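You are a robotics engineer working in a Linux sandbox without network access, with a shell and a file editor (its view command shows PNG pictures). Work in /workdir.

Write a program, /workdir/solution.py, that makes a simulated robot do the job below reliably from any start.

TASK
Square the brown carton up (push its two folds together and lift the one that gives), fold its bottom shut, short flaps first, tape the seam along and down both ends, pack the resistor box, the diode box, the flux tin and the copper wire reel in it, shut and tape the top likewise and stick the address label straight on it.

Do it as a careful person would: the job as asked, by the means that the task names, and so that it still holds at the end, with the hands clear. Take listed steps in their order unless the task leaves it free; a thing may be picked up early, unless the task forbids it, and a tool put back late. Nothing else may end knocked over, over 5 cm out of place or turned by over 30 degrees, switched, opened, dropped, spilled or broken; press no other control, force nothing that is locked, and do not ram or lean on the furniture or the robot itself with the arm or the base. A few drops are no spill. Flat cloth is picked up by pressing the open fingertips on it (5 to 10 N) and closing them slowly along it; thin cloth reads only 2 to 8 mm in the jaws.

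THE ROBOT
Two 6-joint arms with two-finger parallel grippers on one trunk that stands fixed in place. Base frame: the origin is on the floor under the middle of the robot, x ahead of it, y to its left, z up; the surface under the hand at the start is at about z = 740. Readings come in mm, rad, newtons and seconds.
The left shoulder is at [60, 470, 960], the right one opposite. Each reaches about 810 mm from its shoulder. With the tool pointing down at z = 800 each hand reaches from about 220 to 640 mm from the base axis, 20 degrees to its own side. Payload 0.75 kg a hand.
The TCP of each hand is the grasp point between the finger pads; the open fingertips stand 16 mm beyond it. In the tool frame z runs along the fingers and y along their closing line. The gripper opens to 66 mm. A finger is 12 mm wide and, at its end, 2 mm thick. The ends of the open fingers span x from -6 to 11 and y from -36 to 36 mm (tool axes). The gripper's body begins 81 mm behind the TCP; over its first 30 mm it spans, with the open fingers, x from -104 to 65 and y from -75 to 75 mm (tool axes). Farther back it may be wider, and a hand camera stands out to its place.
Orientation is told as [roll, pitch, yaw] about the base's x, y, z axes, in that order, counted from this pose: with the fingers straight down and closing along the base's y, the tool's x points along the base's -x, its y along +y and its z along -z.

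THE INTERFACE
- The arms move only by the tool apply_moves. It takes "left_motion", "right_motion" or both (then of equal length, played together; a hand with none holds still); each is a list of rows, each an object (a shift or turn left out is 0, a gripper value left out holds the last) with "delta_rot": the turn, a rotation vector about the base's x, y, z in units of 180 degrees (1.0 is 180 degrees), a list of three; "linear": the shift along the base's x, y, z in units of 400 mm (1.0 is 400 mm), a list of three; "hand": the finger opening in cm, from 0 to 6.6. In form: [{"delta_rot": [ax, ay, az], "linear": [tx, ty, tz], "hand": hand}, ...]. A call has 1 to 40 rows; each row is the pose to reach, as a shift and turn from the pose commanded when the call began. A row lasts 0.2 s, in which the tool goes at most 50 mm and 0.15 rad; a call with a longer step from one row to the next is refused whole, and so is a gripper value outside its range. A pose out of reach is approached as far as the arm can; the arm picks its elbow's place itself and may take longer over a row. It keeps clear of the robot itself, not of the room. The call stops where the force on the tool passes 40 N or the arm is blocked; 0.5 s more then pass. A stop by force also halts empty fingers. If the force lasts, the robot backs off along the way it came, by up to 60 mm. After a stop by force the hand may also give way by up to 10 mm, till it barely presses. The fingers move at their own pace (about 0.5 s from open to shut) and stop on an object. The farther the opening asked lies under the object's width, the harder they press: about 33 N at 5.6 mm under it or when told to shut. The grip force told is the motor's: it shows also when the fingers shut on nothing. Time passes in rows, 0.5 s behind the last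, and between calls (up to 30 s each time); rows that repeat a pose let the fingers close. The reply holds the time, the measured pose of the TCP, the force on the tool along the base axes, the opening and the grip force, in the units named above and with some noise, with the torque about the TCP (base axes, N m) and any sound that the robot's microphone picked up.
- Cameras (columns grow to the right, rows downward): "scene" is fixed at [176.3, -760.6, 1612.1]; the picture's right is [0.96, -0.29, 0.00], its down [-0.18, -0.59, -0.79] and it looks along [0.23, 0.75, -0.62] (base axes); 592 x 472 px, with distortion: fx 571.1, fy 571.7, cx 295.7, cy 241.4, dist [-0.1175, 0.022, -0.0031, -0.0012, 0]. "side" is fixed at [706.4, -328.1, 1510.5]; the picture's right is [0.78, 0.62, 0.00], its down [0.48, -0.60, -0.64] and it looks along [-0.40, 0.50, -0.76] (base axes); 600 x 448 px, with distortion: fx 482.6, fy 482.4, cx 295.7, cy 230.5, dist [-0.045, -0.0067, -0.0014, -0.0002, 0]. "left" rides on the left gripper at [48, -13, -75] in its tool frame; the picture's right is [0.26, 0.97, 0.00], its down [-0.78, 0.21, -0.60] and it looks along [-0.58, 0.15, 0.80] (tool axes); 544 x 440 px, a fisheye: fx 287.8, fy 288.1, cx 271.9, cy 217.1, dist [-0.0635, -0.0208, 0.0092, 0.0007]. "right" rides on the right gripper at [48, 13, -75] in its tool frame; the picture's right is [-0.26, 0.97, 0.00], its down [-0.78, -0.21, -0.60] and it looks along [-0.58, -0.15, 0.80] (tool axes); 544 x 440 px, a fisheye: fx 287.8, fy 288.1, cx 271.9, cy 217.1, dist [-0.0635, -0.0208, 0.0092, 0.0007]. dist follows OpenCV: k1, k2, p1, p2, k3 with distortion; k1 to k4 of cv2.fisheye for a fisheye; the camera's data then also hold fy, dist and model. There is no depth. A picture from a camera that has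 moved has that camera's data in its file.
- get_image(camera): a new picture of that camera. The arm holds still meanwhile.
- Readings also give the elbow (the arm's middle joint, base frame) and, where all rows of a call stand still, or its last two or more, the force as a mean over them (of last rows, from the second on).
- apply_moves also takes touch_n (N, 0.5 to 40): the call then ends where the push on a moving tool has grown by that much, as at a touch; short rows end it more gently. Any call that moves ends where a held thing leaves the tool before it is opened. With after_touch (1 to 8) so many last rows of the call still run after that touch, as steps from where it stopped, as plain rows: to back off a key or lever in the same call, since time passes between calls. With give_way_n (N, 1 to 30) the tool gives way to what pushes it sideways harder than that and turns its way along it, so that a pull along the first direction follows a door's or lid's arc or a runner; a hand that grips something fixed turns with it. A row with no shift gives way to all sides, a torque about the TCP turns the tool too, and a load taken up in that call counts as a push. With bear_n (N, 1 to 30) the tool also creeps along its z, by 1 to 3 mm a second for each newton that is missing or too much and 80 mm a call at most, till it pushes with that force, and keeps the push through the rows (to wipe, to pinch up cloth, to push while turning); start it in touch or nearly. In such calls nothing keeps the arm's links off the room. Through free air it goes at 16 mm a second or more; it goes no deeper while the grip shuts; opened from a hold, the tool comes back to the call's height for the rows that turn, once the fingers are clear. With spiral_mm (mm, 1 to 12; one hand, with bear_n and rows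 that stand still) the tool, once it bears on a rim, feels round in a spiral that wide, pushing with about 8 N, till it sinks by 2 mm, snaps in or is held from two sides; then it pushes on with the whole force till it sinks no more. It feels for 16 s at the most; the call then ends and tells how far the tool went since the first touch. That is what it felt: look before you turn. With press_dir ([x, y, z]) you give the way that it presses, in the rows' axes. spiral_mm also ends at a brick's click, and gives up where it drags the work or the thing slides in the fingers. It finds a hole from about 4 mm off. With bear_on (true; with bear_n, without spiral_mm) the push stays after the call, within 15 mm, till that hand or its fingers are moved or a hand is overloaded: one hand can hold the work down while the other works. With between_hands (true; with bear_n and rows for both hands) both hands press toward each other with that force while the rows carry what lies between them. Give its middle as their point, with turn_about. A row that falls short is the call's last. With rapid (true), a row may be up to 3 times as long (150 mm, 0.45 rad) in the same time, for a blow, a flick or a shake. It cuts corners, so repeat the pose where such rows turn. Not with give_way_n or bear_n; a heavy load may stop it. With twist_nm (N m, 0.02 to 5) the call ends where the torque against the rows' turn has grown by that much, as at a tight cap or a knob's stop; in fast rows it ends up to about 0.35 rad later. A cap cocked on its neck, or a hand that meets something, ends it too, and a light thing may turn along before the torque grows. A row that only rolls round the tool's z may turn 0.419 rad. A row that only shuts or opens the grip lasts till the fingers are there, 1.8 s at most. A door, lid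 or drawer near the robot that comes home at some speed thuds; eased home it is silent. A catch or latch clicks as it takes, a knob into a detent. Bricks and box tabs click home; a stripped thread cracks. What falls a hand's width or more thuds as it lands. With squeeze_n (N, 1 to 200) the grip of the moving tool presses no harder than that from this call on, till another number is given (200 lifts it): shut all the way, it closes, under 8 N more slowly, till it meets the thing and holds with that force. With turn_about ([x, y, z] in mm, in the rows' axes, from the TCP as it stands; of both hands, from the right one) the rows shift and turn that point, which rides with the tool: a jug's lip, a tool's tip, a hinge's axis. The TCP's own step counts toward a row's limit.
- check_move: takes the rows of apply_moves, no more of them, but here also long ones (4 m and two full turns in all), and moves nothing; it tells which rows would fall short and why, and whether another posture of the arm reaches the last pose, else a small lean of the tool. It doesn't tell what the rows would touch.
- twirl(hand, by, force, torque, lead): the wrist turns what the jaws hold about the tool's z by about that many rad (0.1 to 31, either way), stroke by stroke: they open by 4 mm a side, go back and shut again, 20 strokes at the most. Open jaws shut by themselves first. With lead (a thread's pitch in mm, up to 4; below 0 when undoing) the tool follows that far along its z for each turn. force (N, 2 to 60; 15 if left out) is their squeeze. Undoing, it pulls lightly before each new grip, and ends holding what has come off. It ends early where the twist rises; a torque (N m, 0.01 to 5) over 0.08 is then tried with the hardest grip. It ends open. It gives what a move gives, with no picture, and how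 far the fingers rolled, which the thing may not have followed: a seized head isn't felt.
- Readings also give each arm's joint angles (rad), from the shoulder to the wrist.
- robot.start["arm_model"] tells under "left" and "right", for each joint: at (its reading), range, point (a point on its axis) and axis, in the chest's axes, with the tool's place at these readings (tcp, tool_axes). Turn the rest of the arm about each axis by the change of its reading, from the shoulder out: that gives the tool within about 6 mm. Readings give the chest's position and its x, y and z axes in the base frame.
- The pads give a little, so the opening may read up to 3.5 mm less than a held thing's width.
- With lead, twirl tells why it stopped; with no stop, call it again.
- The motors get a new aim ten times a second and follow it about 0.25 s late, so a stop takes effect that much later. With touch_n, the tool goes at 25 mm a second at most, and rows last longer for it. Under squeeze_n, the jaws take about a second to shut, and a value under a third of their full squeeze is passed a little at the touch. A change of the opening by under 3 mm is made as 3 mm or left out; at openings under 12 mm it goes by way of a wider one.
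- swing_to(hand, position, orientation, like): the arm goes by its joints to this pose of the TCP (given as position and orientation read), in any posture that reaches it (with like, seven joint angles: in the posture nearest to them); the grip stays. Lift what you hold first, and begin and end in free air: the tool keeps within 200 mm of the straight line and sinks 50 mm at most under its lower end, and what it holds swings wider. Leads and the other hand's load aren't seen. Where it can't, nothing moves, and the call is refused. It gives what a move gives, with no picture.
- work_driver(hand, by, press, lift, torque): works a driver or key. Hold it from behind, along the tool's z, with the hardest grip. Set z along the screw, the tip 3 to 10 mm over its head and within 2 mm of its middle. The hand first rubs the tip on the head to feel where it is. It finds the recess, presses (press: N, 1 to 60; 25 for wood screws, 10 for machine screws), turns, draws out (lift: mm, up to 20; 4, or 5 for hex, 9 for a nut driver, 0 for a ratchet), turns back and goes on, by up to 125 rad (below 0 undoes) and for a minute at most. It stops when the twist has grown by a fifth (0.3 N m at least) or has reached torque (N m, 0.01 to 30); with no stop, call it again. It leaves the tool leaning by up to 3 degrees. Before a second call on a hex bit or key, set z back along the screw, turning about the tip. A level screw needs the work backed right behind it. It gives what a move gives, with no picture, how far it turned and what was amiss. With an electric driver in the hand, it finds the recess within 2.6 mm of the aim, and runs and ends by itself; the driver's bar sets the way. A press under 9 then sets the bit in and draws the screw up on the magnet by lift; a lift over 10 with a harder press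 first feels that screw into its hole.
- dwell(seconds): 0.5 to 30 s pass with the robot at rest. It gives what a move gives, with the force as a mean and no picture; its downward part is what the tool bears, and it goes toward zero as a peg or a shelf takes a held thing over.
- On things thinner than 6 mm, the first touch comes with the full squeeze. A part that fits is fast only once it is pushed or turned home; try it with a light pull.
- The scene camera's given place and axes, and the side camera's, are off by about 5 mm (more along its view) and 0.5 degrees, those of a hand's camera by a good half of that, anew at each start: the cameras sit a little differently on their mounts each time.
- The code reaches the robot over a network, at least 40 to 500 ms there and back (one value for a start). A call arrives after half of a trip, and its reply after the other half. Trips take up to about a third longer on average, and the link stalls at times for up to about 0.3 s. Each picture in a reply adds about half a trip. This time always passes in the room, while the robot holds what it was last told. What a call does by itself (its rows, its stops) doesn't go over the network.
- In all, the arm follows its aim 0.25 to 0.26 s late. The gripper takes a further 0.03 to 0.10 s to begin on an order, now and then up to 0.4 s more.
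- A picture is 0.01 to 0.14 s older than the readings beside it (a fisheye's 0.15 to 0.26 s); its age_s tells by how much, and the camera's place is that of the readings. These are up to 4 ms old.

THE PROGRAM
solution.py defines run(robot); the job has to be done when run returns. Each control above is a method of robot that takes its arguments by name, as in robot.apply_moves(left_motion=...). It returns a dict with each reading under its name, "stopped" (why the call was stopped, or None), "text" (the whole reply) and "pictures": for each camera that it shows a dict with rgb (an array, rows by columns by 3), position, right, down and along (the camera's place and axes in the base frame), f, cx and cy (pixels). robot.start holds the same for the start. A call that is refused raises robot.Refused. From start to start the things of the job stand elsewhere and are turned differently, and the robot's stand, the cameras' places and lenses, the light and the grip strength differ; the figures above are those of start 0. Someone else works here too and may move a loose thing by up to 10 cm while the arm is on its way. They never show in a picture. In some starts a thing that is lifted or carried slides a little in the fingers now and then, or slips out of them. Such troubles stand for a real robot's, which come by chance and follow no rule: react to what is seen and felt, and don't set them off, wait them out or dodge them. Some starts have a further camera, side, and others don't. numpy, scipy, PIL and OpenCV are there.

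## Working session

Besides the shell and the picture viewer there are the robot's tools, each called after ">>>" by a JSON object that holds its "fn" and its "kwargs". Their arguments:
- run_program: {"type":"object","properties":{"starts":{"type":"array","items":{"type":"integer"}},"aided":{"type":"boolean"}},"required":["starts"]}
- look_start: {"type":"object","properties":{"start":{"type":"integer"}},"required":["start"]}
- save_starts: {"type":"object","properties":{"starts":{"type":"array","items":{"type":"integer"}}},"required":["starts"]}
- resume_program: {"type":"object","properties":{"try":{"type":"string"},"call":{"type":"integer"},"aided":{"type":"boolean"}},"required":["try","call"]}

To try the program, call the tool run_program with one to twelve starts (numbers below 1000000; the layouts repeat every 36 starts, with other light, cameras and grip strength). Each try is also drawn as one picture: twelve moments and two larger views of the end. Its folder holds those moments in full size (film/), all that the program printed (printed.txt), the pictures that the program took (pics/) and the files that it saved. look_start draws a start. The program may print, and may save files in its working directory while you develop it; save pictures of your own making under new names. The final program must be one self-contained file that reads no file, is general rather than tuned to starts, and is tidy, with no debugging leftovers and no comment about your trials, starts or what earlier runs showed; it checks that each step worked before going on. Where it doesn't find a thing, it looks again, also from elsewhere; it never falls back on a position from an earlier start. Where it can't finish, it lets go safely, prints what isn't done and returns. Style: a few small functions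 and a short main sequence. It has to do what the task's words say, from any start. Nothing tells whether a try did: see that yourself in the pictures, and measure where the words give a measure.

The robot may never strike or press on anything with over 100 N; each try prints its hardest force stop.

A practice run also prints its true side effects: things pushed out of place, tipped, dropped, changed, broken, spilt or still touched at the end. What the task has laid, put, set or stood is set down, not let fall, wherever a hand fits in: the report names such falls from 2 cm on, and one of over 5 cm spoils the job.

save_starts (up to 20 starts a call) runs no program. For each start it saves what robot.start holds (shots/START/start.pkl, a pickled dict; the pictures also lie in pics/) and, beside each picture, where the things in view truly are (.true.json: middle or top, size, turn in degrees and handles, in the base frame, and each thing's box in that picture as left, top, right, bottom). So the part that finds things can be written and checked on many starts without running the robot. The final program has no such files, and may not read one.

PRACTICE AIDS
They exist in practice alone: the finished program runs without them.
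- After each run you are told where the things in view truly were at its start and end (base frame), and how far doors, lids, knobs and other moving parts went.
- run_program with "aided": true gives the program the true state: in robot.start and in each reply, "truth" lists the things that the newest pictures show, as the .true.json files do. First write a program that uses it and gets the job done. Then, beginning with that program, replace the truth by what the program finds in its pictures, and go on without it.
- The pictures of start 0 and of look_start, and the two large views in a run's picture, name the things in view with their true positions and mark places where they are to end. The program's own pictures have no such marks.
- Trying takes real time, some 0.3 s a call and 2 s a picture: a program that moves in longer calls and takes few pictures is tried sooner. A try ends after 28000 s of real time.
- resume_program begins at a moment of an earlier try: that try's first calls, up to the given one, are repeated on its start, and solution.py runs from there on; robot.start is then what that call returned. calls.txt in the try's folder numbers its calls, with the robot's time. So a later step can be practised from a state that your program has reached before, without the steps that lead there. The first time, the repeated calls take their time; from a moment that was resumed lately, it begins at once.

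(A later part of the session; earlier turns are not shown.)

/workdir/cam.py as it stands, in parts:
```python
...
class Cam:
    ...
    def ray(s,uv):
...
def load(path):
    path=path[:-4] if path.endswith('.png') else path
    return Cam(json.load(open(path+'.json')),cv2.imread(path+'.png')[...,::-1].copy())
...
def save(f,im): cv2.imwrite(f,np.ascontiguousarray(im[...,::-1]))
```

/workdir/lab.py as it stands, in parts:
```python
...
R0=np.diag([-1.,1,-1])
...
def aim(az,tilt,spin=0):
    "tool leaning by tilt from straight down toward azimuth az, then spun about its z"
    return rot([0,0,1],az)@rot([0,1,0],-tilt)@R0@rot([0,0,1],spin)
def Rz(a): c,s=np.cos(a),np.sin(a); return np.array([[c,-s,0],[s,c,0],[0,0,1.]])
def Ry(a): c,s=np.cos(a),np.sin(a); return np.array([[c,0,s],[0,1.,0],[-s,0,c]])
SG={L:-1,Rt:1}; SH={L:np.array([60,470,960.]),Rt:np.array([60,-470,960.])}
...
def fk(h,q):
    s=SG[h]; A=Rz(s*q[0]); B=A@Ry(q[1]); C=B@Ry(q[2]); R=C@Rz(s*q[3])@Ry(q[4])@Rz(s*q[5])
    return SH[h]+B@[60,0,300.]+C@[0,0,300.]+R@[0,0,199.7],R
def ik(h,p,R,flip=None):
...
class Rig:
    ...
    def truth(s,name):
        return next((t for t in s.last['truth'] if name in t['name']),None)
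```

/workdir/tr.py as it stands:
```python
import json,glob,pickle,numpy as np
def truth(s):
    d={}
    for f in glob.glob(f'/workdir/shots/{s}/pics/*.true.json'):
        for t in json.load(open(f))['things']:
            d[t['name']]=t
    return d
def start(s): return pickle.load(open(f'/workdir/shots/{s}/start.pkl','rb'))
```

```bash
cd /workdir; cat > an1.py <<'E'
from lab import *
import pickle
def axes(h,q):
    s=SG[h]; A=Rz(s*q[0]); B=A@Ry(q[1]); C=B@Ry(q[2]); D=C@Rz(s*q[3]); E=D@Ry(q[4]); R=E@Rz(s*q[5])
    e=SH[h]+B@[60,0,300.]; w=e+C@[0,0,300.]; p=w+R@[0,0,199.7]
    return np.array([s*A[:,2],A[:,1],A[:,1],s*C[:,2],D[:,1],s*E[:,2]]),np.array([SH[h],SH[h],e,w,w,w]),p,R
def jac(h,q):
    a,o,p,R=axes(h,q); return np.vstack([np.cross(a,p-o).T/1000,a.T])
if __name__=='__main__':
  np.set_printoptions(precision=3,suppress=True,linewidth=150)
  for s in (13,1,6):
    st,log=pickle.load(open(f'runs/006_start{s}/log.pkl','rb'))
    for h in (L,Rt):
        D=[];T=[];Q=[];mv=[]
        for i,e in enumerate(log):
            if e['h']!=h: continue
            q=np.delete(e['r'][h+'_joint angles'],2); qc=ik(h,*e['cmd'])
            if e['kind']=='swing': print('swing',e['r'][h+'_position'],e['cmd'][0])
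            if e['kind']!='still': qp=q; continue
            tau=jac(h,q).T@np.r_[e['r'][h+'_ft_force'],e['r'][h+'_wrist_torque']]
            D.append(qc-q);T.append(tau);Q.append(q);mv.append(np.linalg.norm(fk(h,q)[0]-fk(h,qp)[0]))
        D,T,Q=map(np.array,(D,T,Q))
        print(s,h,'creep',np.mean(mv).round(1),np.max(mv).round(1))
        for j in range(6):
            X=[]
            for q,t in zip(Q,T):
                a,o,p,R=axes(h,q); G=np.array([0,0,-1e-3])
                pts=[o[2],o[3],p] if j==1 else [o[3],p] if j==2 else [p,p+100*R[:,0]] if j>2 else []
                X.append([t[j],1]+[np.cross(x-o[j],G)@a[j] for x in pts])
            X=np.array(X); c=np.linalg.lstsq(X,D[:,j],rcond=None)[0]
            print('  j',j,'Kp %.1f'%(-1/c[0]),c[1:],'res %.4f'%np.std(X@c-D[:,j]),'sd %.4f'%D[:,j].std(),'fric %.2f'%T[:,j].std())
E
python3 an1.py
```

```text
swing [374.1, 399.2, 996.0] [ 380.  400. 1000.]
13 left creep 1.1 2.2
  j 0 Kp 873.4 [0.001] res 0.0028 sd 0.0029 fric 0.62
  j 1 Kp -167.4 [ 0.005 -0.03   0.096 -0.122] res 0.0112 sd 0.0123 fric 0.41
  j 2 Kp 297.0 [ 0.013 -0.076  0.012] res 0.0044 sd 0.0076 fric 1.45
  j 3 Kp -115.3 [ 0.001 -0.089  0.032] res 0.0066 sd 0.0083 fric 0.19
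  j 4 Kp -382.5 [-0.002 -0.032 -0.015] res 0.0035 sd 0.0048 fric 0.83
  j 5 Kp 16.9 [-0.001 -0.    -0.081] res 0.0052 sd 0.0059 fric 0.03
swing [299.6, -47.5, 979.6] [ 300.  -50. 1000.]
13 right creep 1.3 4.6
  j 0 Kp 327.1 [0.] res 0.0030 sd 0.0032 fric 0.42
  j 1 Kp 412.9 [ 0.017  0.324 -0.372  0.138] res 0.0168 sd 0.0186 fric 0.76
  j 2 Kp 409.6 [ 0.042 -0.098 -0.05 ] res 0.0145 sd 0.0156 fric 1.79
  j 3 Kp -61.4 [ 0.    -0.109 -0.009] res 0.0052 sd 0.0074 fric 0.15
  j 4 Kp -1477.8 [ 0.    -0.055  0.046] res 0.0075 sd 0.0078 fric 1.29
  j 5 Kp -14.3 [ 0.002 -0.    -0.063] res 0.0068 sd 0.0071 fric 0.02
swing [378.4, 399.0, 1001.1] [ 380.  400. 1000.]
1 left creep 1.1 2.2
  j 0 Kp 910.5 [0.] res 0.0032 sd 0.0032 fric 0.34
  j 1 Kp -2285.5 [-0.01  -0.007  0.039 -0.034] res 0.0098 sd 0.0099 fric 0.57
  j 2 Kp 838.0 [ 0.002 -0.093  0.054] res 0.0051 sd 0.0067 fric 1.49
  j 3 Kp 269.4 [ 0.001 -0.055  0.022] res 0.0041 sd 0.0050 fric 0.14
  j 4 Kp -45595.8 [ 0.002 -0.066 -0.001] res 0.0039 sd 0.0047 fric 0.88
  j 5 Kp 200.6 [-0.    -0.    -0.088] res 0.0050 sd 0.0058 fric 0.03
swing [300.6, -52.4, 993.6] [ 300.  -50. 1000.]
1 right creep 1.1 2.7
  j 0 Kp 6232.5 [0.] res 0.0025 sd 0.0025 fric 0.43
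  j 1 Kp 233.7 [-0.11  -0.031  0.006  0.156] res 0.0129 sd 0.0167 fric 0.89
  j 2 Kp 1469.3 [ 0.014 -0.032 -0.029] res 0.0083 sd 0.0085 fric 1.35
  j 3 Kp 133.3 [-0.006 -0.018  0.079] res 0.0170 sd 0.0174 fric 0.10
  j 4 Kp 658.0 [ 0.006 -0.108  0.052] res 0.0067 sd 0.0078 fric 1.06
  j 5 Kp -44.8 [ 0.005 -0.    -0.169] res 0.0172 sd 0.0178 fric 0.03
swing [381.8, 398.7, 990.3] [ 380.  400. 1000.]
6 left creep 1.3 2.6
  j 0 Kp 418.5 [-0.001] res 0.0028 sd 0.0029 fric 0.40
  j 1 Kp 227.5 [-0.001  0.128  0.03  -0.092] res 0.0130 sd 0.0150 fric 0.69
  j 2 Kp 239.3 [-0.003 -0.03   0.023] res 0.0042 sd 0.0078 fric 1.49
  j 3 Kp -169.9 [ 0.001 -0.06  -0.002] res 0.0031 sd 0.0048 fric 0.16
  j 4 Kp -362.3 [-0.    -0.029 -0.016] res 0.0049 sd 0.0058 fric 0.86
  j 5 Kp 24.1 [ 0.    -0.     0.034] res 0.0045 sd 0.0047 fric 0.03
swing [300.2, -46.6, 980.5] [ 300.  -50. 1000.]
6 right creep 1.7 11.3
  j 0 Kp 1241.2 [-0.] res 0.0028 sd 0.0028 fric 0.44
  j 1 Kp 1206.6 [-0.053  0.187 -0.056  0.03 ] res 0.0168 sd 0.0184 fric 0.65
  j 2 Kp 212.7 [ 0.03  -0.088 -0.03 ] res 0.0051 sd 0.0098 fric 1.57
  j 3 Kp -255.2 [ 0.001 -0.08   0.009] res 0.0040 sd 0.0056 fric 0.16
  j 4 Kp -347.8 [ 0.001 -0.056  0.056] res 0.0047 sd 0.0059 fric 1.12
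  j 5 Kp 17.0 [-0.001 -0.    -0.007] res 0.0064 sd 0.0066 fric 0.02
```

```bash
cd /workdir; cat > an2.py <<'E'
from an1 import *
from cam import *
import sys,itertools
from scipy.optimize import least_squares
np.set_printoptions(precision=2,suppress=True,linewidth=170)
def getdata(s):
    st,log=pickle.load(open(f'runs/006_start{s}/log.pkl','rb'))
    V=[]
    for e in log:
        if e['kind']=='still':
            h=e['h']; V.append(dict(h=h,q=np.delete(e['r'][h+'_joint angles'],2),cam=Cam(e['pic']),r=e['r'],qc=ik(h,*e['cmd'])))
    masks={}
    for h in (L,Rt):
        S=np.array([v['cam'].rgb.mean(2) for v in V if v['h']==h]); m=(np.percentile(S,80,axis=0)>90).astype(np.uint8)
        masks[h]=cv2.erode(m,np.ones((9,9),np.uint8))
    sift=cv2.SIFT_create(contrastThreshold=0.012)
    for v in V:
        g=cv2.cvtColor(v['cam'].rgb,cv2.COLOR_RGB2GRAY); k,d=sift.detectAndCompute(g,masks[v['h']])
        v['uv']=np.array([x.pt for x in k])-0.25; d=np.sqrt(d/d.sum(1,keepdims=True)); v['d']=d
        v['ray']=v['cam'].ray(v['uv'])@v['cam'].R
    M=[]
    for i,j in itertools.combinations(range(len(V)),2):
        a,b=V[i],V[j]; S=a['d']@b['d'].T; D=np.sqrt(np.maximum(2-2*S,0)); o=np.argsort(D,1)[:,:2]; n=np.arange(len(o))
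        ok=(D[n,o[:,0]]<0.75*D[n,o[:,1]])&(D.argmin(0)[o[:,0]]==n)
        ia,ib=n[ok],o[ok,0]
        if len(ia)<8: continue
        ra,rb=a['ray'][ia],b['ray'][ib]
        E,m=cv2.findEssentialMat(ra[:,:2]/ra[:,2:],rb[:,:2]/rb[:,2:],np.eye(3),cv2.RANSAC,0.999,0.004)
        if m is None or m.sum()<12: continue
        m=m.ravel()>0; M+=[(i,x,j,y) for x,y in zip(ia[m],ib[m])]
    return V,np.array(M)
if __name__=='__main__':
    for s in (13,1,6):
        V,M=getdata(s); print(s,len(M),np.bincount(np.r_[M[:,0],M[:,2]],minlength=len(V)), np.mean([len(v['uv']) for v in V]))
        for v in V: v['cam'].rgb=None
        pickle.dump((V,M),open(f'ba{s}.pkl','wb'))
E
time python3 an2.py
```

```text
13 38301 [2423  786 2767 1049 1675 2460 2811  634  996 2836 2599 3299 2240 1561  657 1795 1417  596 1205 2531 1944 1491 3081 1382  310 1901  889 1202  391 2261  646  478  739
 2715 2638 1872 2765  567 1458 2950 1709 2479 1508 2889] 1059.0681818181818
1 42760 [2750  616 3202 2906 1758 3448 3108 1116  612 3072 1088 2334 1462 1645 1153 1754 2818 1274 2540 2832 2293 2671 3257  261 1752 1757  564 2481 2240 1510 2145 2531  941
  965 3466 2051 1901 3892 1938   74 1103 1303 1888 1048] 992.9772727272727
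6 39357 [3876 3256  940 2727  822  636 1693 3686 1535 1547 3327 3038 2590 2788 3086 2582 2931 1991 3354 2228  502 3412  298 1494 1576 2367  457 2390  983 2063  460  448  113
  971 2178 1257  516 2376  983 1678 1169  567   41 1782] 1007.9090909090909
real	2m11.381s
user	4m2.895s
sys	0m2.478s
```

```bash
cd /workdir; cat > an3.py <<'E'
from an2 import *
from scipy.sparse import coo_matrix
from scipy.sparse.csgraph import connected_components
def tracks(V,M):
    off=np.r_[0,np.cumsum([len(v['uv']) for v in V])]; a=off[M[:,0]]+M[:,1]; b=off[M[:,2]]+M[:,3]
    n,lab=connected_components(coo_matrix((np.ones(len(a)),(a,b)),shape=(off[-1],)*2),directed=False)
    view=np.repeat(np.arange(len(V)),np.diff(off)); ray=np.vstack([v['ray'] for v in V])
    cnt=np.bincount(lab); key=lab*100+view; dup=np.bincount(key)[key]>1
    bad=np.bincount(lab,dup)>0
    ok=(cnt[lab]>=3)&~bad[lab]
    _,t=np.unique(lab[ok],return_inverse=True)
    return view[ok],t,ray[ok]
def skew(v):
    z=np.zeros(len(v)); return np.stack([np.stack([z,-v[:,2],v[:,1]],1),np.stack([v[:,2],z,-v[:,0]],1),np.stack([-v[:,1],v[:,0],z],1)],1)
def ba(V,view,tr,ray):
    P=np.array([v['cam'].p for v in V]); R=np.array([v['cam'].R for v in V]); P0,Rn=P.copy(),R.copy(); n=len(V); nt=tr.max()+1; w=np.ones(len(tr))
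    for it in range(40):
        d=np.einsum('nij,nj->ni',R[view],ray); Pm=np.eye(3)-d[:,:,None]*d[:,None]
        if it==0: rng=np.full(len(tr),400.)
        W=Pm*(w/rng**2)[:,None,None]
        A=np.zeros((nt,3,3)); b=np.zeros((nt,3)); np.add.at(A,tr,W); np.add.at(b,tr,np.einsum('nij,nj->ni',W,P[view]))
        A+=np.eye(3)*1e-11; b+=1e-11*np.array([500,200,740.]); X=np.linalg.solve(A,b[...,None])[...,0]
        e=X[tr]-P[view]; rng=np.clip(np.linalg.norm(e,axis=1),100,None); r=np.einsum('nij,nj->ni',Pm,e)/rng[:,None]
        a=np.linalg.norm(r,axis=1); sc=max(0.0015,0.05*0.75**it); w=1/(1+(a/sc)**2)**2*((e*d).sum(1)>50)+1e-6
        Jx=Pm/rng[:,None,None]; Jc=np.concatenate([-Jx,skew(d)],2)
        Hxx=np.zeros((nt,3,3)); np.add.at(Hxx,tr,w[:,None,None]*Jx.transpose(0,2,1)@Jx); Hxx+=np.eye(3)*1e-11
        gx=np.zeros((nt,3)); np.add.at(gx,tr,w[:,None]*np.einsum('nij,ni->nj',Jx,r))
        Hcx=np.zeros((nt,n,6,3)); Hcx[tr,view]=w[:,None,None]*Jc.transpose(0,2,1)@Jx; Hcx=Hcx.reshape(nt,6*n,3)
        Hc=np.zeros((n,6,6)); np.add.at(Hc,view,w[:,None,None]*Jc.transpose(0,2,1)@Jc); gc=np.zeros((n,6)); np.add.at(gc,view,w[:,None]*np.einsum('nij,ni->nj',Jc,r))
        from scipy.linalg import block_diag
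        K=Hcx@np.linalg.inv(Hxx); H=block_diag(*Hc)-np.einsum('tia,tja->ij',K,Hcx,optimize=True); g=gc.ravel()-np.einsum('tia,ta->i',K,gx)
        pr=np.tile(np.r_[[1/15.]*3,[1/.06]*3]**2,n)*max(0.0015,sc/3)**2; dev=np.c_[P-P0,Ro.from_matrix(R@Rn.transpose(0,2,1)).as_rotvec()].ravel()
        dx=-np.linalg.solve(H+np.diag(pr),g+pr*dev).reshape(n,6); P=P+dx[:,:3]; R=Ro.from_rotvec(dx[:,3:]).as_matrix()@R
    print('median px',np.median(a)*288,'inl',(a<.004).mean(),'tracks',nt)
    good=np.bincount(tr,a<.003)>=4
    return P,R,X[good],np.bincount(view,a<.004,minlength=n)
if __name__=='__main__':
  for s in (13,1,6):
    V,M=pickle.load(open(f'ba{s}.pkl','rb')); out=ba(V,*tracks(V,M)); print(out[3].astype(int)); pickle.dump(out,open(f'bb{s}.pkl','wb'))
E
time python3 an3.py
cat > an4.py <<'E'
from an3 import *
def cams(h,q,mount):
    p,R=fk(h,q); return p,R
def grav(h,q):
    a,o,p,R=axes(h,q); G=np.array([0,0,-9.81e-3]); e,w=o[2],o[3]
    ms=[(0.8,(SH[h]+e)/2+(e-SH[h])*.2,1),(0.7,(e+w)/2,2),(0.2,w+R[:,2]*35,4),(0.6,w+R[:,2]*110-R[:,0]*10,5)]
    return np.array([sum(m*np.cross(x-o[j],G)@a[j] for m,x,k in ms if k>=j) for j in range(6)])
if __name__=='__main__':
  for s in (13,1,6):
    V,M=pickle.load(open(f'ba{s}.pkl','rb')); P,R,X,cnt=pickle.load(open(f'bb{s}.pkl','rb'))
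    use=[i for i in range(len(V)) if cnt[i]>40]
    for v in V:
        p,Rr=fk(v['h'],v['q']); v['mp']=Rr.T@(v['cam'].p-p); v['mR']=Rr.T@v['cam'].R; v['g']=grav(v['h'],v['q'])
    for mode in (0,1,2):
        def res(x,full=False):
            out=[]
            for i in use:
                v=V[i]; y=x[7:].reshape(2,-1)[int(v['h']==Rt)]
                dq=y[:6]+(mode>0)*y[12:18]*v['g']+(mode>1)*y[18:24]*np.tanh(v['g']/0.1)
                p,Rr=fk(v['h'],v['q']+dq); pc=p+Rr@(v['mp']+y[6:9]*100); Rc=Rr@Ro.from_rotvec(y[9:12]).as_matrix()@v['mR']
                G=Ro.from_rotvec(x[:3]).as_matrix(); c=np.array([400,200,1000.])
                out.append(np.r_[G@(P[i]-c)*(1+x[6])+c+x[3:6]*100-pc,Ro.from_matrix(G@R[i]@Rc.T).as_rotvec()*300])
            if full: return np.array(out)
            return np.r_[np.ravel(out),x[7:]/np.tile(np.r_[[.05]*6,[.02]*3,[.004]*3,[.05]*12],2)]
        x=least_squares(res,np.zeros(7+48)).x; r=res(x,True)
        print(s,mode,'rms mm',np.sqrt((r[:,:3]**2).mean(0)),'deg',np.degrees(np.sqrt((r[:,3:]**2).mean(0))/300))
        if mode:
          for y in x[7:].reshape(2,-1): print('    off',np.degrees(y[:6]),'mnt',y[6:9]*100,np.degrees(y[9:12]),'cmp',np.degrees(y[12:18]),'bl',np.degrees(y[18:]) if mode>1 else '')
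    G=Ro.from_rotvec(x[:3]).as_matrix(); c=np.array([400,200,1000.]); Xw=(X-c)@G.T*(1+x[6])+c+x[3:6]*100
    t=Xw[(abs(Xw[:,2]-742)<20)&(Xw[:,0]>260)]; print(np.histogram(t[:,2],np.arange(724,762,2)))
E
python3 an4.py
```

```text
median px 3.363377940310742 inl 0.43744743481917575 tracks 1697
[145  65 178  31 108 149 162  69  61 183 163 183 124  17  22  78  22  58  28 155  89 125 168  76  39 100  73  74  35  91  18  32   5 143 146  92 111  72   8 194  84 120
  92 173]
median px 1.0035139869470502 inl 0.518456670768149 tracks 2012
[202  86 256 223 122 232 252  87  59 234  20 152 122 159 140 153 167 132 200 213 172 183 221   8  13  96  36 180 156  71 151 153 112  30 224 123 138 285  81   0  37  31
 115  72]
median px 0.4126978327555101 inl 0.6644096891092885 tracks 1763
[399 323 140 205  15  88 196 335 120 173 288 321 205 238 287 249 265 212 316 197  33 273   9 123 114 204  62 211  95 183  11  57   6  29 152  96   9 183  92 181  86  42
   0 144]
13 0 rms mm [0.63 0.7  0.76] deg [0.1  0.15 0.07]
13 1 rms mm [0.6  0.69 0.76] deg [0.1  0.14 0.06]
    off [ 1.88  0.55 -0.63 -4.   -1.76  2.16] mnt [-1.88 -0.62 -4.88] [-0.13  0.05 -0.  ] cmp [-0.    0.03  0.21  0.3  -0.31  0.96] bl 
    off [ 0.61  0.83  0.3  -2.74  0.31 -4.53] mnt [-0.46 -0.67  0.92] [ 0.01 -0.01 -0.02] cmp [-0.   -0.   -0.01 -0.15 -0.08  0.06] bl 
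13 2 rms mm [0.62 0.67 0.75] deg [0.09 0.13 0.06]
    off [ 1.9   0.26 -0.38 -4.01 -1.78  2.17] mnt [-1.98 -0.62 -4.86] [-0.13  0.02 -0.  ] cmp [-0.    0.03  0.26  0.61 -1.03  0.01] bl [-0.    0.26 -0.38 -0.09  0.22  0.16]
    off [ 0.62  0.41  0.15 -2.75  0.08 -4.5 ] mnt [-0.47 -0.71  0.97] [ 0.02 -0.02 -0.02] cmp [ 0.   -0.01 -0.   -0.54 -0.22  0.01] bl [0.   0.41 0.15 0.11 0.27 0.03]
(array([ 0,  1,  0,  0,  1,  5,  4,  5,  3,  5,  6, 19,  8,  4,  1,  0,  2,  1]), array([724, 726, 728, 730, 732, 734, 736, 738, 740, 742, 744, 746, 748, 750, 752, 754, 756, 758, 760]))
1 0 rms mm [1.04 2.4  1.45] deg [0.21 0.19 0.23]
1 1 rms mm [1.09 2.38 1.4 ] deg [0.19 0.18 0.21]
    off [ 0.14 -1.02 -0.82  0.03 -1.23  0.84] mnt [ 0.27  3.26 -3.82] [ 0.03  0.13 -0.05] cmp [-0.    0.06  0.28 -0.21 -1.14 -0.26] bl 
    off [-0.28 -0.25 -2.03  0.93 -0.4   4.63] mnt [ 0.79 -0.09  0.24] [ 0.07 -0.02  0.03] cmp [-0.   -0.03  0.48 -0.3  -0.26  0.29] bl 
1 2 rms mm [1.07 2.32 1.4 ] deg [0.2  0.19 0.21]
    off [ 0.1  -0.45 -0.5   0.07 -1.23  0.77] mnt [ 0.1   3.31 -3.8 ] [ 0.03  0.09 -0.05] cmp [ 0.    0.05  0.32  0.04 -2.46  0.01] bl [-0.   -0.45 -0.5  -0.04  0.37 -0.06]
    off [-0.3  -0.1  -1.06  0.97 -0.45  4.63] mnt [ 0.79 -0.07  0.19] [ 0.06 -0.01  0.03] cmp [-0.   -0.04  0.51 -0.3  -0.49  0.02] bl [ 0.   -0.1  -1.06 -0.01  0.13  0.05]
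(array([0, 0, 0, 0, 0, 0, 0, 0, 0, 0, 1, 3, 3, 5, 3, 3, 3, 6]), array([724, 726, 728, 730, 732, 734, 736, 738, 740, 742, 744, 746, 748, 750, 752, 754, 756, 758, 760]))
6 0 rms mm [0.71 1.08 0.97] deg [0.08 0.15 0.14]
6 1 rms mm [0.67 1.07 0.92] deg [0.08 0.16 0.14]
    off [ 0.26  0.45 -0.21  0.48 -0.55  6.57] mnt [-0.04  1.33  0.95] [ 0.34 -0.19 -0.06] cmp [0.   0.04 0.07 0.15 0.04 0.15] bl 
    off [ 0.44  1.36 -0.39 -3.12  1.09  3.21] mnt [ 3.64  0.93 -2.84] [-0.27 -0.1   0.02] cmp [ 0.   -0.04  0.14 -0.06  0.1  -0.77] bl 
6 2 rms mm [0.67 1.07 0.93] deg [0.08 0.15 0.13]
    off [ 0.26  0.23 -0.16  0.48 -0.53  6.56] mnt [0.08 1.3  0.96] [ 0.36 -0.14 -0.06] cmp [-0.    0.04  0.1   0.74  0.08  0.06] bl [-0.    0.23 -0.16 -0.2  -0.06 -0.08]
    off [ 0.44  0.67 -0.24 -3.12  1.08  3.22] mnt [ 3.64  0.91 -2.9 ] [-0.25 -0.09  0.02] cmp [ 0.   -0.04  0.17 -0.41 -0.1  -0.06] bl [ 0.    0.67 -0.24  0.09  0.09 -0.05]
(array([1, 0, 0, 0, 5, 8, 3, 4, 1, 3, 7, 2, 9, 4, 3, 2, 4, 2]), array([724, 726, 728, 730, 732, 734, 736, 738, 740, 742, 744, 746, 748, 750, 752, 754, 756, 758, 760]))
real	0m4.417s
user	0m8.250s
sys	0m0.164s
```

```bash
cd /workdir; python3 -c "
from tr import *
print({tuple(t['foot_top_z']) for s in range(36) for n,t in truth(s).items() if 'flux' in n})
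for n in ['resistor box','diode box','flux tin','copper wire reel','address label','label feeder','tape gun']:
  print(n,{(tuple(t['size']),tuple(t['foot_top_z'])) for s in range(36) for m,t in truth(s).items() if n in m})
print({n for s in range(36) for n in truth(s) if 'carton' not in n})
import numpy as np
from lab import *
from cam import *
for s in range(0,36,4):
  st=start(s)
  for h in (L,Rt):
    p=np.array(st[h+'_position']);R=Ro.from_euler('xyz',st[h+'_orientation']).as_matrix()@R0; c=Cam(st['pictures'][h])
    print(s,h,(R.T@(c.p-p)).round(1),(R.T@c.R[:,2]).round(3),(R.T@c.R[:,0]).round(3),c.rgb.shape,c.fx,c.cx,c.cy,c.k)
import cv2
ims=[cv2.resize(start(s)['pictures'][h]['rgb'],(408,330),interpolation=cv2.INTER_AREA) for s,h in zip(range(1,25,2),[L,Rt]*6)]
save('v/a.png',np.vstack([np.hstack(ims[i*4:i*4+4]) for i in range(3)]))
"
```

```text
{(740.0, 766.0)}
resistor box {((84.0, 50.0, 30.0), (740.0, 770.0))}
diode box {((66.0, 44.0, 28.0), (740.0, 768.0))}
flux tin {((51.0, 51.0, 26.0), (740.0, 766.0))}
copper wire reel {((52.0, 52.0, 32.0), (740.0, 772.0))}
address label {((76.0, 114.0, 0.0), (814.0, 816.0))}
label feeder {((120.0, 118.0, 75.0), (740.0, 815.0))}
tape gun {((307.0, 125.0, 58.0), (740.0, 798.0))}
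{'black banana plug', 'red banana plug', 'copper wire reel', 'green banana plug', 'flux tin', 'resistor box', 'label feeder', 'blue banana plug', 'wiring chart', 'diode box', 'red tape gun', 'address label', 'yellow banana plug'}
0 left [ 47.6 -12.4 -76.1] [-0.578  0.15   0.802] [0.256 0.967 0.003] (440, 544, 3) 287.8 271.9 217.1 [-0.0635 -0.0208  0.0092  0.0007]
0 right [ 47.9  11.7 -73.7] [-0.577 -0.155  0.801] [-0.258  0.966  0.002] (440, 544, 3) 287.8 271.9 217.1 [-0.0635 -0.0208  0.0092  0.0007]
4 left [ 48.8 -13.1 -75.3] [-0.578  0.152  0.802] [0.257 0.966 0.002] (440, 544, 3) 287.8 271.9 217.1 [-0.0635 -0.0208  0.0092  0.0007]
4 right [ 48.8  13.3 -74. ] [-0.576 -0.152  0.803] [-0.256  0.967 -0.001] (440, 544, 3) 287.8 271.9 217.1 [-0.0635 -0.0208  0.0092  0.0007]
8 left [ 48.5 -13.2 -75.7] [-0.576  0.154  0.803] [ 0.256  0.967 -0.001] (440, 544, 3) 287.8 271.9 217.1 [-0.0635 -0.0208  0.0092  0.0007]
8 right [ 49.   13.4 -73.9] [-0.576 -0.153  0.803] [-0.257  0.966 -0.   ] (440, 544, 3) 287.8 271.9 217.1 [-0.0635 -0.0208  0.0092  0.0007]
12 left [ 48.5 -12.1 -75.7] [-0.577  0.152  0.803] [ 0.255  0.967 -0.   ] (440, 544, 3) 287.8 271.9 217.1 [-0.0635 -0.0208  0.0092  0.0007]
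12 right [ 47.1  12.8 -74.1] [-0.576 -0.153  0.803] [-0.256  0.967  0.001] (440, 544, 3) 287.8 271.9 217.1 [-0.0635 -0.0208  0.0092  0.0007]
16 left [ 47.8 -12.9 -75.9] [-0.577  0.153  0.803] [ 0.255  0.967 -0.001] (440, 544, 3) 287.8 271.9 217.1 [-0.0635 -0.0208  0.0092  0.0007]
16 right [ 47.4  12.2 -74.2] [-0.577 -0.154  0.802] [-0.258  0.966 -0.   ] (440, 544, 3) 287.8 271.9 217.1 [-0.0635 -0.0208  0.0092  0.0007]
20 left [ 48.5 -12.3 -75.5] [-0.578  0.152  0.802] [0.255 0.967 0.001] (440, 544, 3) 287.8 271.9 217.1 [-0.0635 -0.0208  0.0092  0.0007]
20 right [ 47.5  13.3 -74.3] [-0.576 -0.153  0.803] [-0.257  0.966  0.   ] (440, 544, 3) 287.8 271.9 217.1 [-0.0635 -0.0208  0.0092  0.0007]
24 left [ 48.5 -13.  -75.7] [-0.576  0.154  0.803] [ 0.256  0.967 -0.001] (440, 544, 3) 287.8 271.9 217.1 [-0.0635 -0.0208  0.0092  0.0007]
24 right [ 48.6  13.7 -74. ] [-0.576 -0.151  0.803] [-0.255  0.967 -0.001] (440, 544, 3) 287.8 271.9 217.1 [-0.0635 -0.0208  0.0092  0.0007]
28 left [ 48.5 -12.  -75.6] [-0.577  0.154  0.802] [ 0.256  0.967 -0.002] (440, 544, 3) 287.8 271.9 217.1 [-0.0635 -0.0208  0.0092  0.0007]
28 right [ 47.6  13.6 -74.1] [-0.578 -0.152  0.802] [-0.257  0.966 -0.002] (440, 544, 3) 287.8 271.9 217.1 [-0.0635 -0.0208  0.0092  0.0007]
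32 left [ 47.8 -13.  -75.9] [-0.576  0.153  0.803] [ 0.256  0.967 -0.001] (440, 544, 3) 287.8 271.9 217.1 [-0.0635 -0.0208  0.0092  0.0007]
32 right [ 49.1  12.3 -74.1] [-0.577 -0.151  0.803] [-0.256  0.967 -0.001] (440, 544, 3) 287.8 271.9 217.1 [-0.0635 -0.0208  0.0092  0.0007]
```

View /workdir/v/a.png

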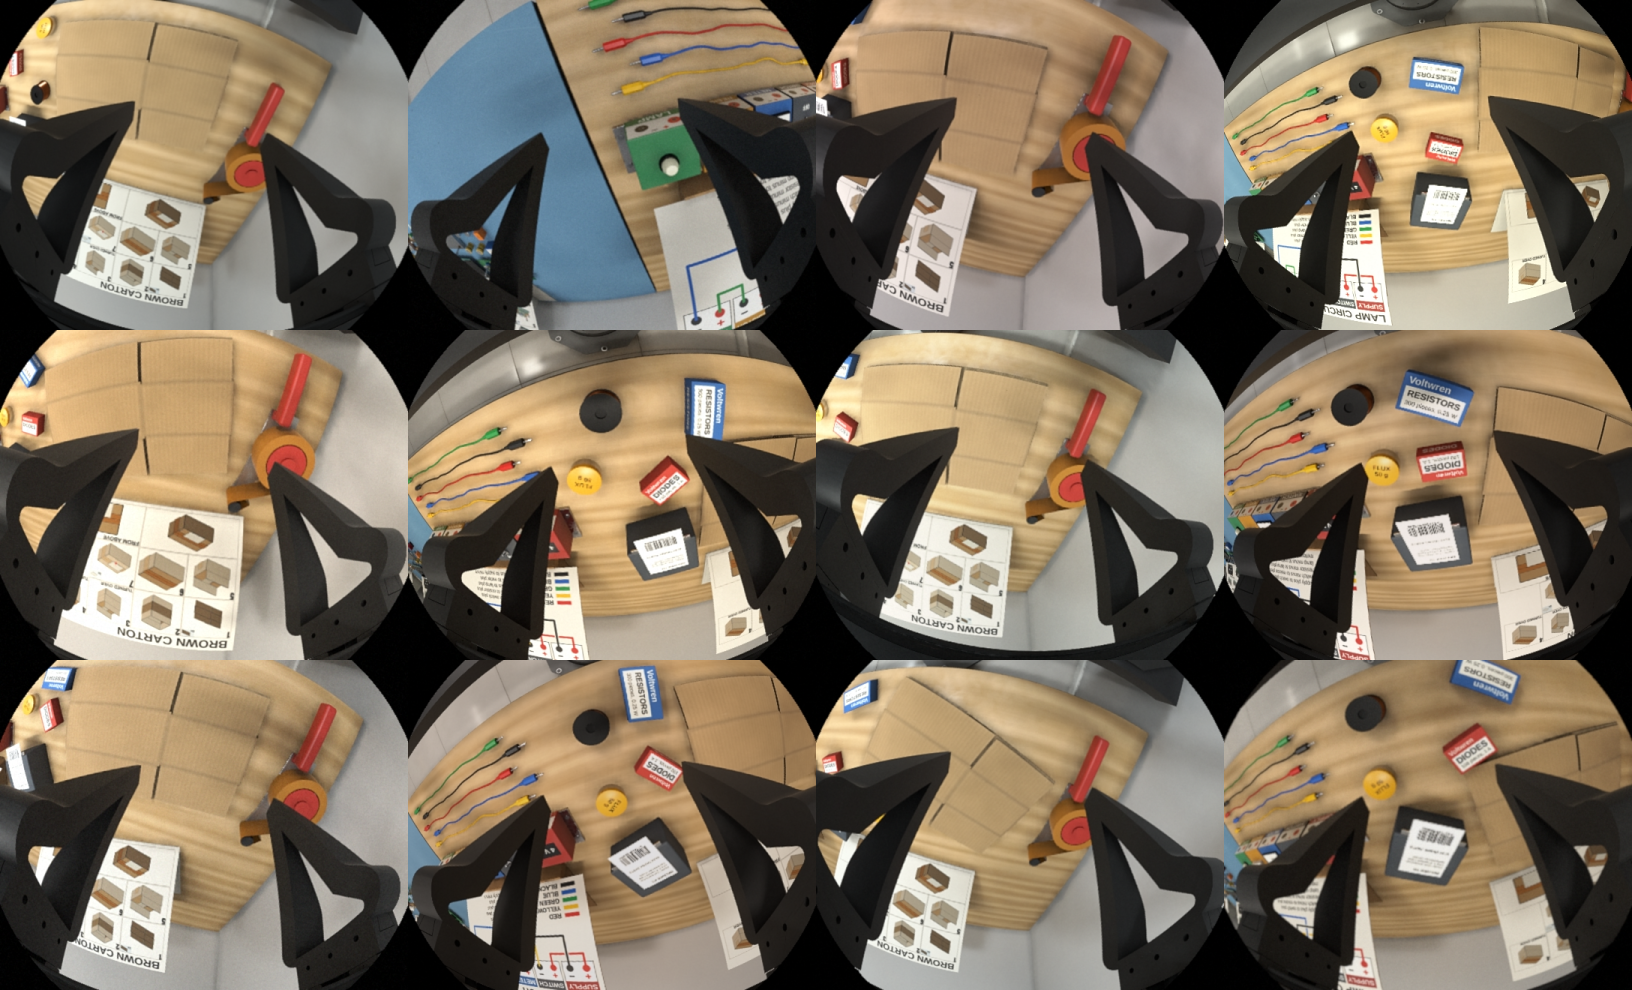

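```bash
cd /workdir; cat > calib.py <<'E'
from lab import *
from cam import *
import itertools,pickle
from scipy.optimize import least_squares
def feats(v):
    g=cv2.cvtColor(v['cam'].rgb,cv2.COLOR_RGB2GRAY)
    k,d=cv2.SIFT_create(contrastThreshold=0.012).detectAndCompute(g,None)
    uv=np.array([x.pt for x in k])-0.25; sz=np.array([x.size for x in k]); c=v['cam']
    ok=(cv2.blur(g,(5,5))[uv[:,1].round().astype(int),uv[:,0].round().astype(int)]>0.3*np.percentile(g,80))&(np.hypot(uv[:,0]-c.cx,uv[:,1]-c.cy)<262)&(sz<14)
    v['uv'],v['sz']=uv[ok],sz[ok]; v['d']=np.sqrt(d/d.sum(1,keepdims=True))[ok]; v['ray']=c.ray(v['uv'])@c.R
def match(V):
    M=[]
    for i,j in itertools.combinations(range(len(V)),2):
        a,b=V[i],V[j]; S=a['d']@b['d'].T; n=np.arange(len(S)); o=S.argmax(1); best=S[n,o]; mut=S.argmax(0)[o]==n; S[n,o]=0
        ok=mut&(1-best<0.6*(1-S.max(1)))&(np.linalg.norm(a['uv']-b['uv'][o],axis=1)>4)
        M+=[(i,x,j,y) for x,y in zip(n[ok],o[ok])]
    return np.array(M)
def pose(v,y):
    p0,Ra=fk(v['h'],v['q']); p1,Rb=fk(v['h'],v['q']+y[:6]); c=v['cam']
    return p1+Rb@(Ra.T@(c.p-p0)+y[6:9]), Rb@Ro.from_rotvec(y[9:12]).as_matrix()@Ra.T@c.R
SD=np.tile(np.r_[np.radians([1.2,1.2,1.2,3,2,4]),[2.5]*3,[.004]*3],2)
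def solve(V,M,verbose=False):
    ra=np.array([V[i]['ray'][x] for i,x,_,_ in M]); rb=np.array([V[j]['ray'][y] for _,_,j,y in M]); I,J=M[:,0],M[:,2]
    sz=np.array([np.hypot(V[i]['sz'][x],V[j]['sz'][y]) for i,x,j,y in M])
    def geo(x):
        Y=(x*SD).reshape(2,12); PR=[pose(v,Y[int(v['h']==Rt)]) for v in V]; P=np.array([a for a,_ in PR]); R=np.array([b for _,b in PR])
        return P[I],P[J],np.einsum('nij,nj->ni',R[I],ra),np.einsum('nij,nj->ni',R[J],rb)
    def res(x):
        pa,pb,a,b=geo(x); t=pb-pa; na,nb=np.cross(t,a),np.cross(t,b)
        return (na*b).sum(1)/np.sqrt((na**2).sum(1)+(nb**2).sum(1))
    def points(x):
        pa,pb,a,b=geo(x); t=pb-pa; c=(a*b).sum(1); s=((t*a).sum(1)-c*(t*b).sum(1))/(1-c*c+1e-9)
        return pa+a*s[:,None],s,c
    x=np.zeros(24); cnt=np.bincount(I*100+J)[I*100+J]
    for sc in [.06,.04,.03,.02,.012,.008,.005,.004,.003,.002,.002,.002,.002]:
        r=res(x); Jm=np.stack([(res(x+1e-3*e)-r)/1e-3 for e in np.eye(24)],1); X,s,c=points(x)
        w=1/(1+(r/sc)**2)**2/sc**2*((s>60)&(s<1200))/(1+cnt/60)/(1+(sz/8)**2)
        H=Jm.T@(Jm*w[:,None])+np.eye(24); x=x-np.linalg.solve(H,Jm.T@(w*r)+x)
    if verbose: print('n',len(M),'inl',(abs(r)<.003).mean().round(2),'med',np.median(abs(r[abs(r)<.006]))*288)
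    return (x*SD).reshape(2,12),np.linalg.inv(H),X[(abs(r)<.002)&(c<.9)]
def show(Y):
    for y in Y: print('   ',np.degrees(y[:6]).round(2),y[6:9].round(1),np.degrees(y[9:]).round(2))
TEST={L:[([400,300,760],aim(0,0)),([450,520,770],aim(0,0)),([380,100,850],aim(-50,30)),([380,250,1050],aim(0,90,90))],Rt:[([400,80,760],aim(60,42)),([330,-80,760],aim(0,0)),([380,160,850],aim(60,55))]}
def dev(Y,Z):
    return np.array([np.linalg.norm(fk(h,ik(h,np.array(p),R)+Y[k,:6])[0]-fk(h,ik(h,np.array(p),R)+Z[k,:6])[0]) for k,h in enumerate((L,Rt)) for p,R in TEST[h]]).round(1)
if __name__=='__main__':
  np.set_printoptions(precision=2,suppress=True,linewidth=170)
  for s in (13,1,6):
    st,log=pickle.load(open(f'runs/006_start{s}/log.pkl','rb'))
    V=[dict(h=e['h'],q=np.delete(e['r'][e['h']+'_joint angles'],2),cam=Cam(e['pic'])) for e in log if e['kind']=='still']
    for v in V: feats(v)
    Y,C,X=solve(V,match(V),True); show(Y); print('nominal',dev(Y,Y*0))
    t=X[(abs(X[:,2]-745)<20)&(X[:,0]>260)]; print(np.histogram(t[:,2],np.arange(730,762,2))[0])
    for k in range(3):
        W=V[k::3]; Z,_,_=solve(W,match(W)); print(dev(Y,Z))
E
time python3 calib.py
```

```text
n 64934 inl 0.6 med 0.2723129578518577
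    [ 1.91  0.95 -0.3  -4.03 -1.8   2.12] [-2.1 -0.2 -4.9] [0.02 0.01 0.01]
    [ 0.34  0.65  0.3  -2.65  0.33 -4.77] [-0.4 -0.8  0.5] [ 0.03  0.01 -0.03]
nominal [ 8.8  8.9 13.6 22.2 11.6  9.5 11.2]
[ 37  47  51  42  37  47  37  43 127 226 198 113  32  13  36]
[0.3 0.3 0.3 0.6 0.6 0.7 0.6]
[1.7 1.8 2.1 1.8 0.9 0.8 1. ]
[1.9 1.9 2.2 1.9 0.9 0.8 0.9]
n 67915 inl 0.63 med 0.22847489056518694
    [ 0.14  0.02  0.04  0.1  -1.74  1.4 ] [ 0.2  3.3 -1.4] [-0.05 -0.08 -0.06]
    [-0.46 -0.02 -0.26  1.05 -0.58  4.76] [ 1.2 -0.   2.5] [ 0.12 -0.    0.04]
nominal [5.8 5.8 5.7 5.4 6.7 4.2 6.1]
[  6   5  14  31  78  73  56  51  59  84 164 188 118 196 165]
[0.3 0.3 0.4 0.3 0.5 0.5 0.5]
[0.3 0.3 0.4 0.3 0.5 0.4 0.6]
[1.  1.  1.1 1.1 0.4 0.3 0.4]
n 65307 inl 0.6 med 0.28727479997399985
    [ 0.27  0.8  -0.06  0.54 -0.49  6.63] [0.3 0.7 0.3] [ 0.26 -0.14 -0.02]
    [ 0.41  0.79  0.41 -3.02  1.13  3.34] [ 3.8  1.4 -3.4] [-0.32 -0.04 -0.01]
nominal [ 5.9  6.1  6.3  4.4 16.8 13.2 16.1]
[ 31  50  48  42  32  39  41  45 116 101  64  35  16  10  34]
[1.4 1.5 1.7 1.3 0.2 0.3 0.3]
[1.2 1.1 1.3 1.6 2.3 1.9 2.3]
[0.8 0.8 0.9 0.5 1.1 1.  1.1]
real	0m37.678s
user	0m59.519s
sys	0m1.330s
```

```bash
cd /workdir; cat > an5.py <<'E'
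from an4 import *
import matplotlib; matplotlib.use('Agg'); import matplotlib.pyplot as plt
fig,ax=plt.subplots(2,6,figsize=(18,7))
for s,col in zip((13,1,6),'rgb'):
    st,log=pickle.load(open(f'runs/006_start{s}/log.pkl','rb'))
    for h in (L,Rt):
        D=[];S=[];G=[]
        for e in log:
            if e['h']!=h: continue
            if e['kind']=='swing': prev=e['cmd']
            if e['kind']!='still': continue
            p,R=e['cmd']; qc=ik(h,p,R); t=0.85
            qb=ik(h,prev[0]+(p-prev[0])*t,Ro.from_rotvec(Ro.from_matrix(R@prev[1].T).as_rotvec()*t).as_matrix()@prev[1])
            q=np.delete(e['r'][h+'_joint angles'],2); D.append(qc-q); S.append(qc-qb); G.append(grav(h,q)); prev=e['cmd']
        D,S,G=map(np.array,(D,S,G))
        for j in range(6):
            ax[0,j].plot(np.tanh(S[:,j]/.05),D[:,j],col+('o' if h==L else 'x'),ms=4); ax[1,j].scatter(G[:,j],D[:,j],c=np.tanh(S[:,j]/.01),cmap='coolwarm',s=12)
            ax[0,j].set_ylim(-.04,.06); ax[1,j].set_ylim(-.04,.06)
plt.tight_layout(); plt.savefig('v/a.png',dpi=80)
E
python3 an5.py
```

```text
Traceback (most recent call last):
  File "/workdir/an5.py", line 2, in <module>
    import matplotlib; matplotlib.use('Agg'); import matplotlib.pyplot as plt
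    ^^^^^^^^^^^^^^^^^
ModuleNotFoundError: No module named 'matplotlib'
```

View /workdir/v/a.png

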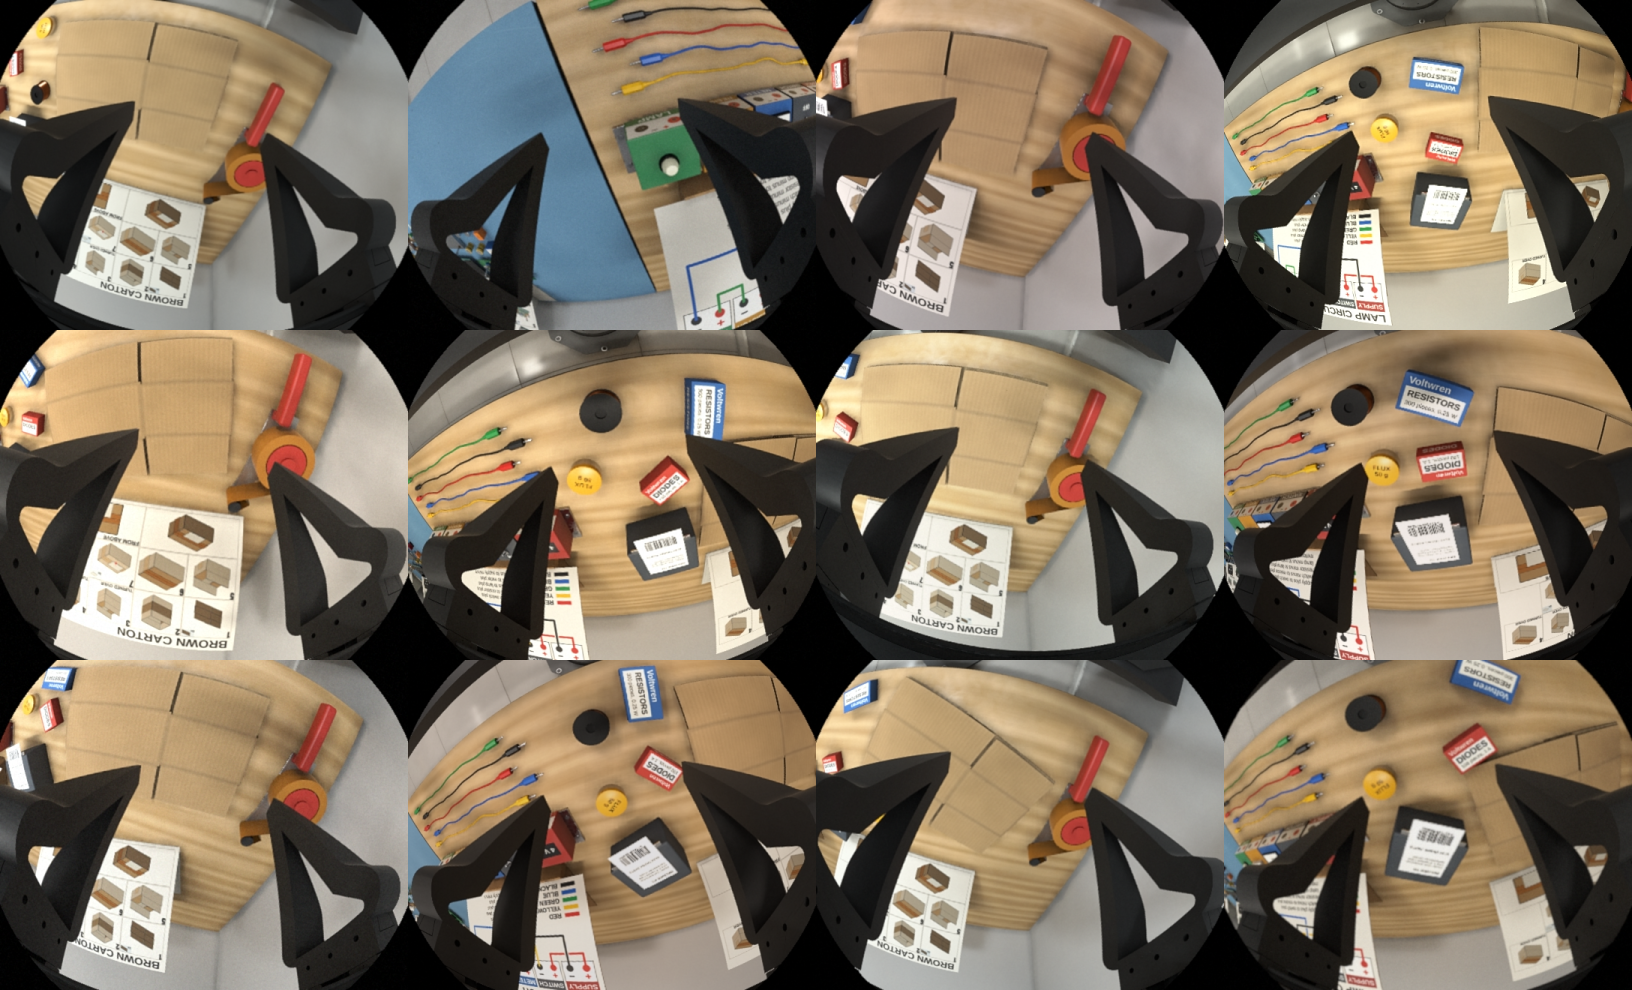

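```bash
cd /workdir; cat > an5.py <<'E'
from an4 import *
np.set_printoptions(precision=4,suppress=True,linewidth=170)
for s in (13,1,6):
    st,log=pickle.load(open(f'runs/006_start{s}/log.pkl','rb'))
    for h in (L,Rt):
        D=[];S=[];G=[]
        for e in log:
            if e['h']!=h: continue
            if e['kind']=='swing': prev=e['cmd']
            if e['kind']!='still': continue
            p,R=e['cmd']; qc=ik(h,p,R); t=0.85
            qb=ik(h,prev[0]+(p-prev[0])*t,Ro.from_rotvec(Ro.from_matrix(R@prev[1].T).as_rotvec()*t).as_matrix()@prev[1])
            q=np.delete(e['r'][h+'_joint angles'],2); D.append(qc-q); S.append(qc-qb); G.append(grav(h,q)); prev=e['cmd']
        D,S,G=map(np.array,(D,S,G)); o=f'{s} {h[0]} '
        for j in range(6):
            sg=np.tanh(S[:,j]/.015); X=np.c_[sg,G[:,j]] if j else sg[:,None]
            c=np.linalg.lstsq(X,D[:,j],rcond=None)[0]; o+=f'| {(c*1000).round(1)} r{np.median(abs(X@c-D[:,j]))*1480:.1f} '
        print(o)
        if s==13:
            for j in (1,2): i=np.argsort(S[:,j]); print(np.c_[S[i,j]*1000,D[i,j]*1000,G[i,j]*10].round(0).astype(int).T)
E
python3 an5.py
```

```text
13 l | [1.1] r2.4 | [15.4 -3.8] r6.6 | [ 7.6 -1.2] r3.8 | [  0.6 -15.5] r4.5 | [  2.6 -10.3] r3.3 | [ -0.7 145.4] r5.1 
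[[-67 -46 -23 -18 -15   8  13  22  24  32  50  59  64  83  86 102 112 125 135 135 139 176]
 [-29 -16 -34 -45 -35  -2 -19 -12  -5  -5  -5  -8  -2  -5  -6  -9  -8  -9   4  -7  -8  -5]
 [ 42  13  41  68  59  47  38  54  37  66  53  56  57  48  52  62  71  66  18  73  58  76]]
[[-232 -208 -203 -185 -161 -150 -139 -134  -93  -74  -60  -50  -44   -7   -2    9   14   21   44   46   49   61]
 [ -13  -13   -4   -9  -14   -9   -9  -12  -20  -16  -10   -9  -10   -6  -11   -5    2    5    5    6    8    0]
 [  31   34   30   38   34   35   32   33   36   33   33   35   38   33   33   34   37   30   24   36   35   32]]
13 r | [2.6] r2.7 | [21.4 -3.8] r7.3 | [ 8.6 -1. ] r4.6 | [  3.1 -15.4] r4.9 | [ 2.1 -9.1] r4.8 | [2.1 2.8] r6.3 
[[-101  -47  -44  -28  -26   -9   -4   -2   -1    3   10   16   24   36   41   58   62   69   81  102  117  208]
 [ -32  -40  -41  -50  -39  -38  -53  -39  -51   -9  -10   -4   -4   -6  -10  -14   -6   -5   -6   10  -26  -19]
 [  50   58   63   82   66   62   90   62   80   73   75   64   59   68   79   91   63   84   78   91   88   90]]
[[-415 -209 -183 -155  -98  -84  -69  -38  -26  -17  -15   -8   -1    8   14   15   16   27   59   77   87  127]
 [  10   13  -63  -14   -7  -15   -4  -13  -22   -6  -10  -10   -2    4    4    6    5    1    0    9    0    7]
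 [  36   36   36   35   38   36   35   37   36   36   34   37   33   35   38   34   35   33   36   32   34   36]]
1 l | [2.7] r2.6 | [12.9 -3.4] r6.3 | [ 4.7 -1.7] r4.3 | [  0.9 -12. ] r2.1 | [  2.5 -11.4] r5.1 | [  3.  137.2] r4.0 
1 r | [2.] r2.3 | [20.2 -3.8] r6.1 | [ 3.2 -1.4] r5.3 | [  6.8 -14.5] r6.7 | [ 4.  -6.9] r5.3 | [  7.4 108.3] r8.5 
6 l | [2.8] r1.2 | [22.4 -4.6] r4.3 | [ 8.2 -0.8] r4.3 | [  2.1 -12.1] r2.6 | [  4.  -11.2] r3.9 | [  3.3 -36. ] r3.4 
6 r | [3.1] r1.1 | [23.6 -4.1] r6.5 | [ 9.  -1.6] r4.8 | [  1.6 -16.6] r3.5 | [ 5.3 -7.5] r3.6 | [ 4.4 -8.5] r3.9 
```

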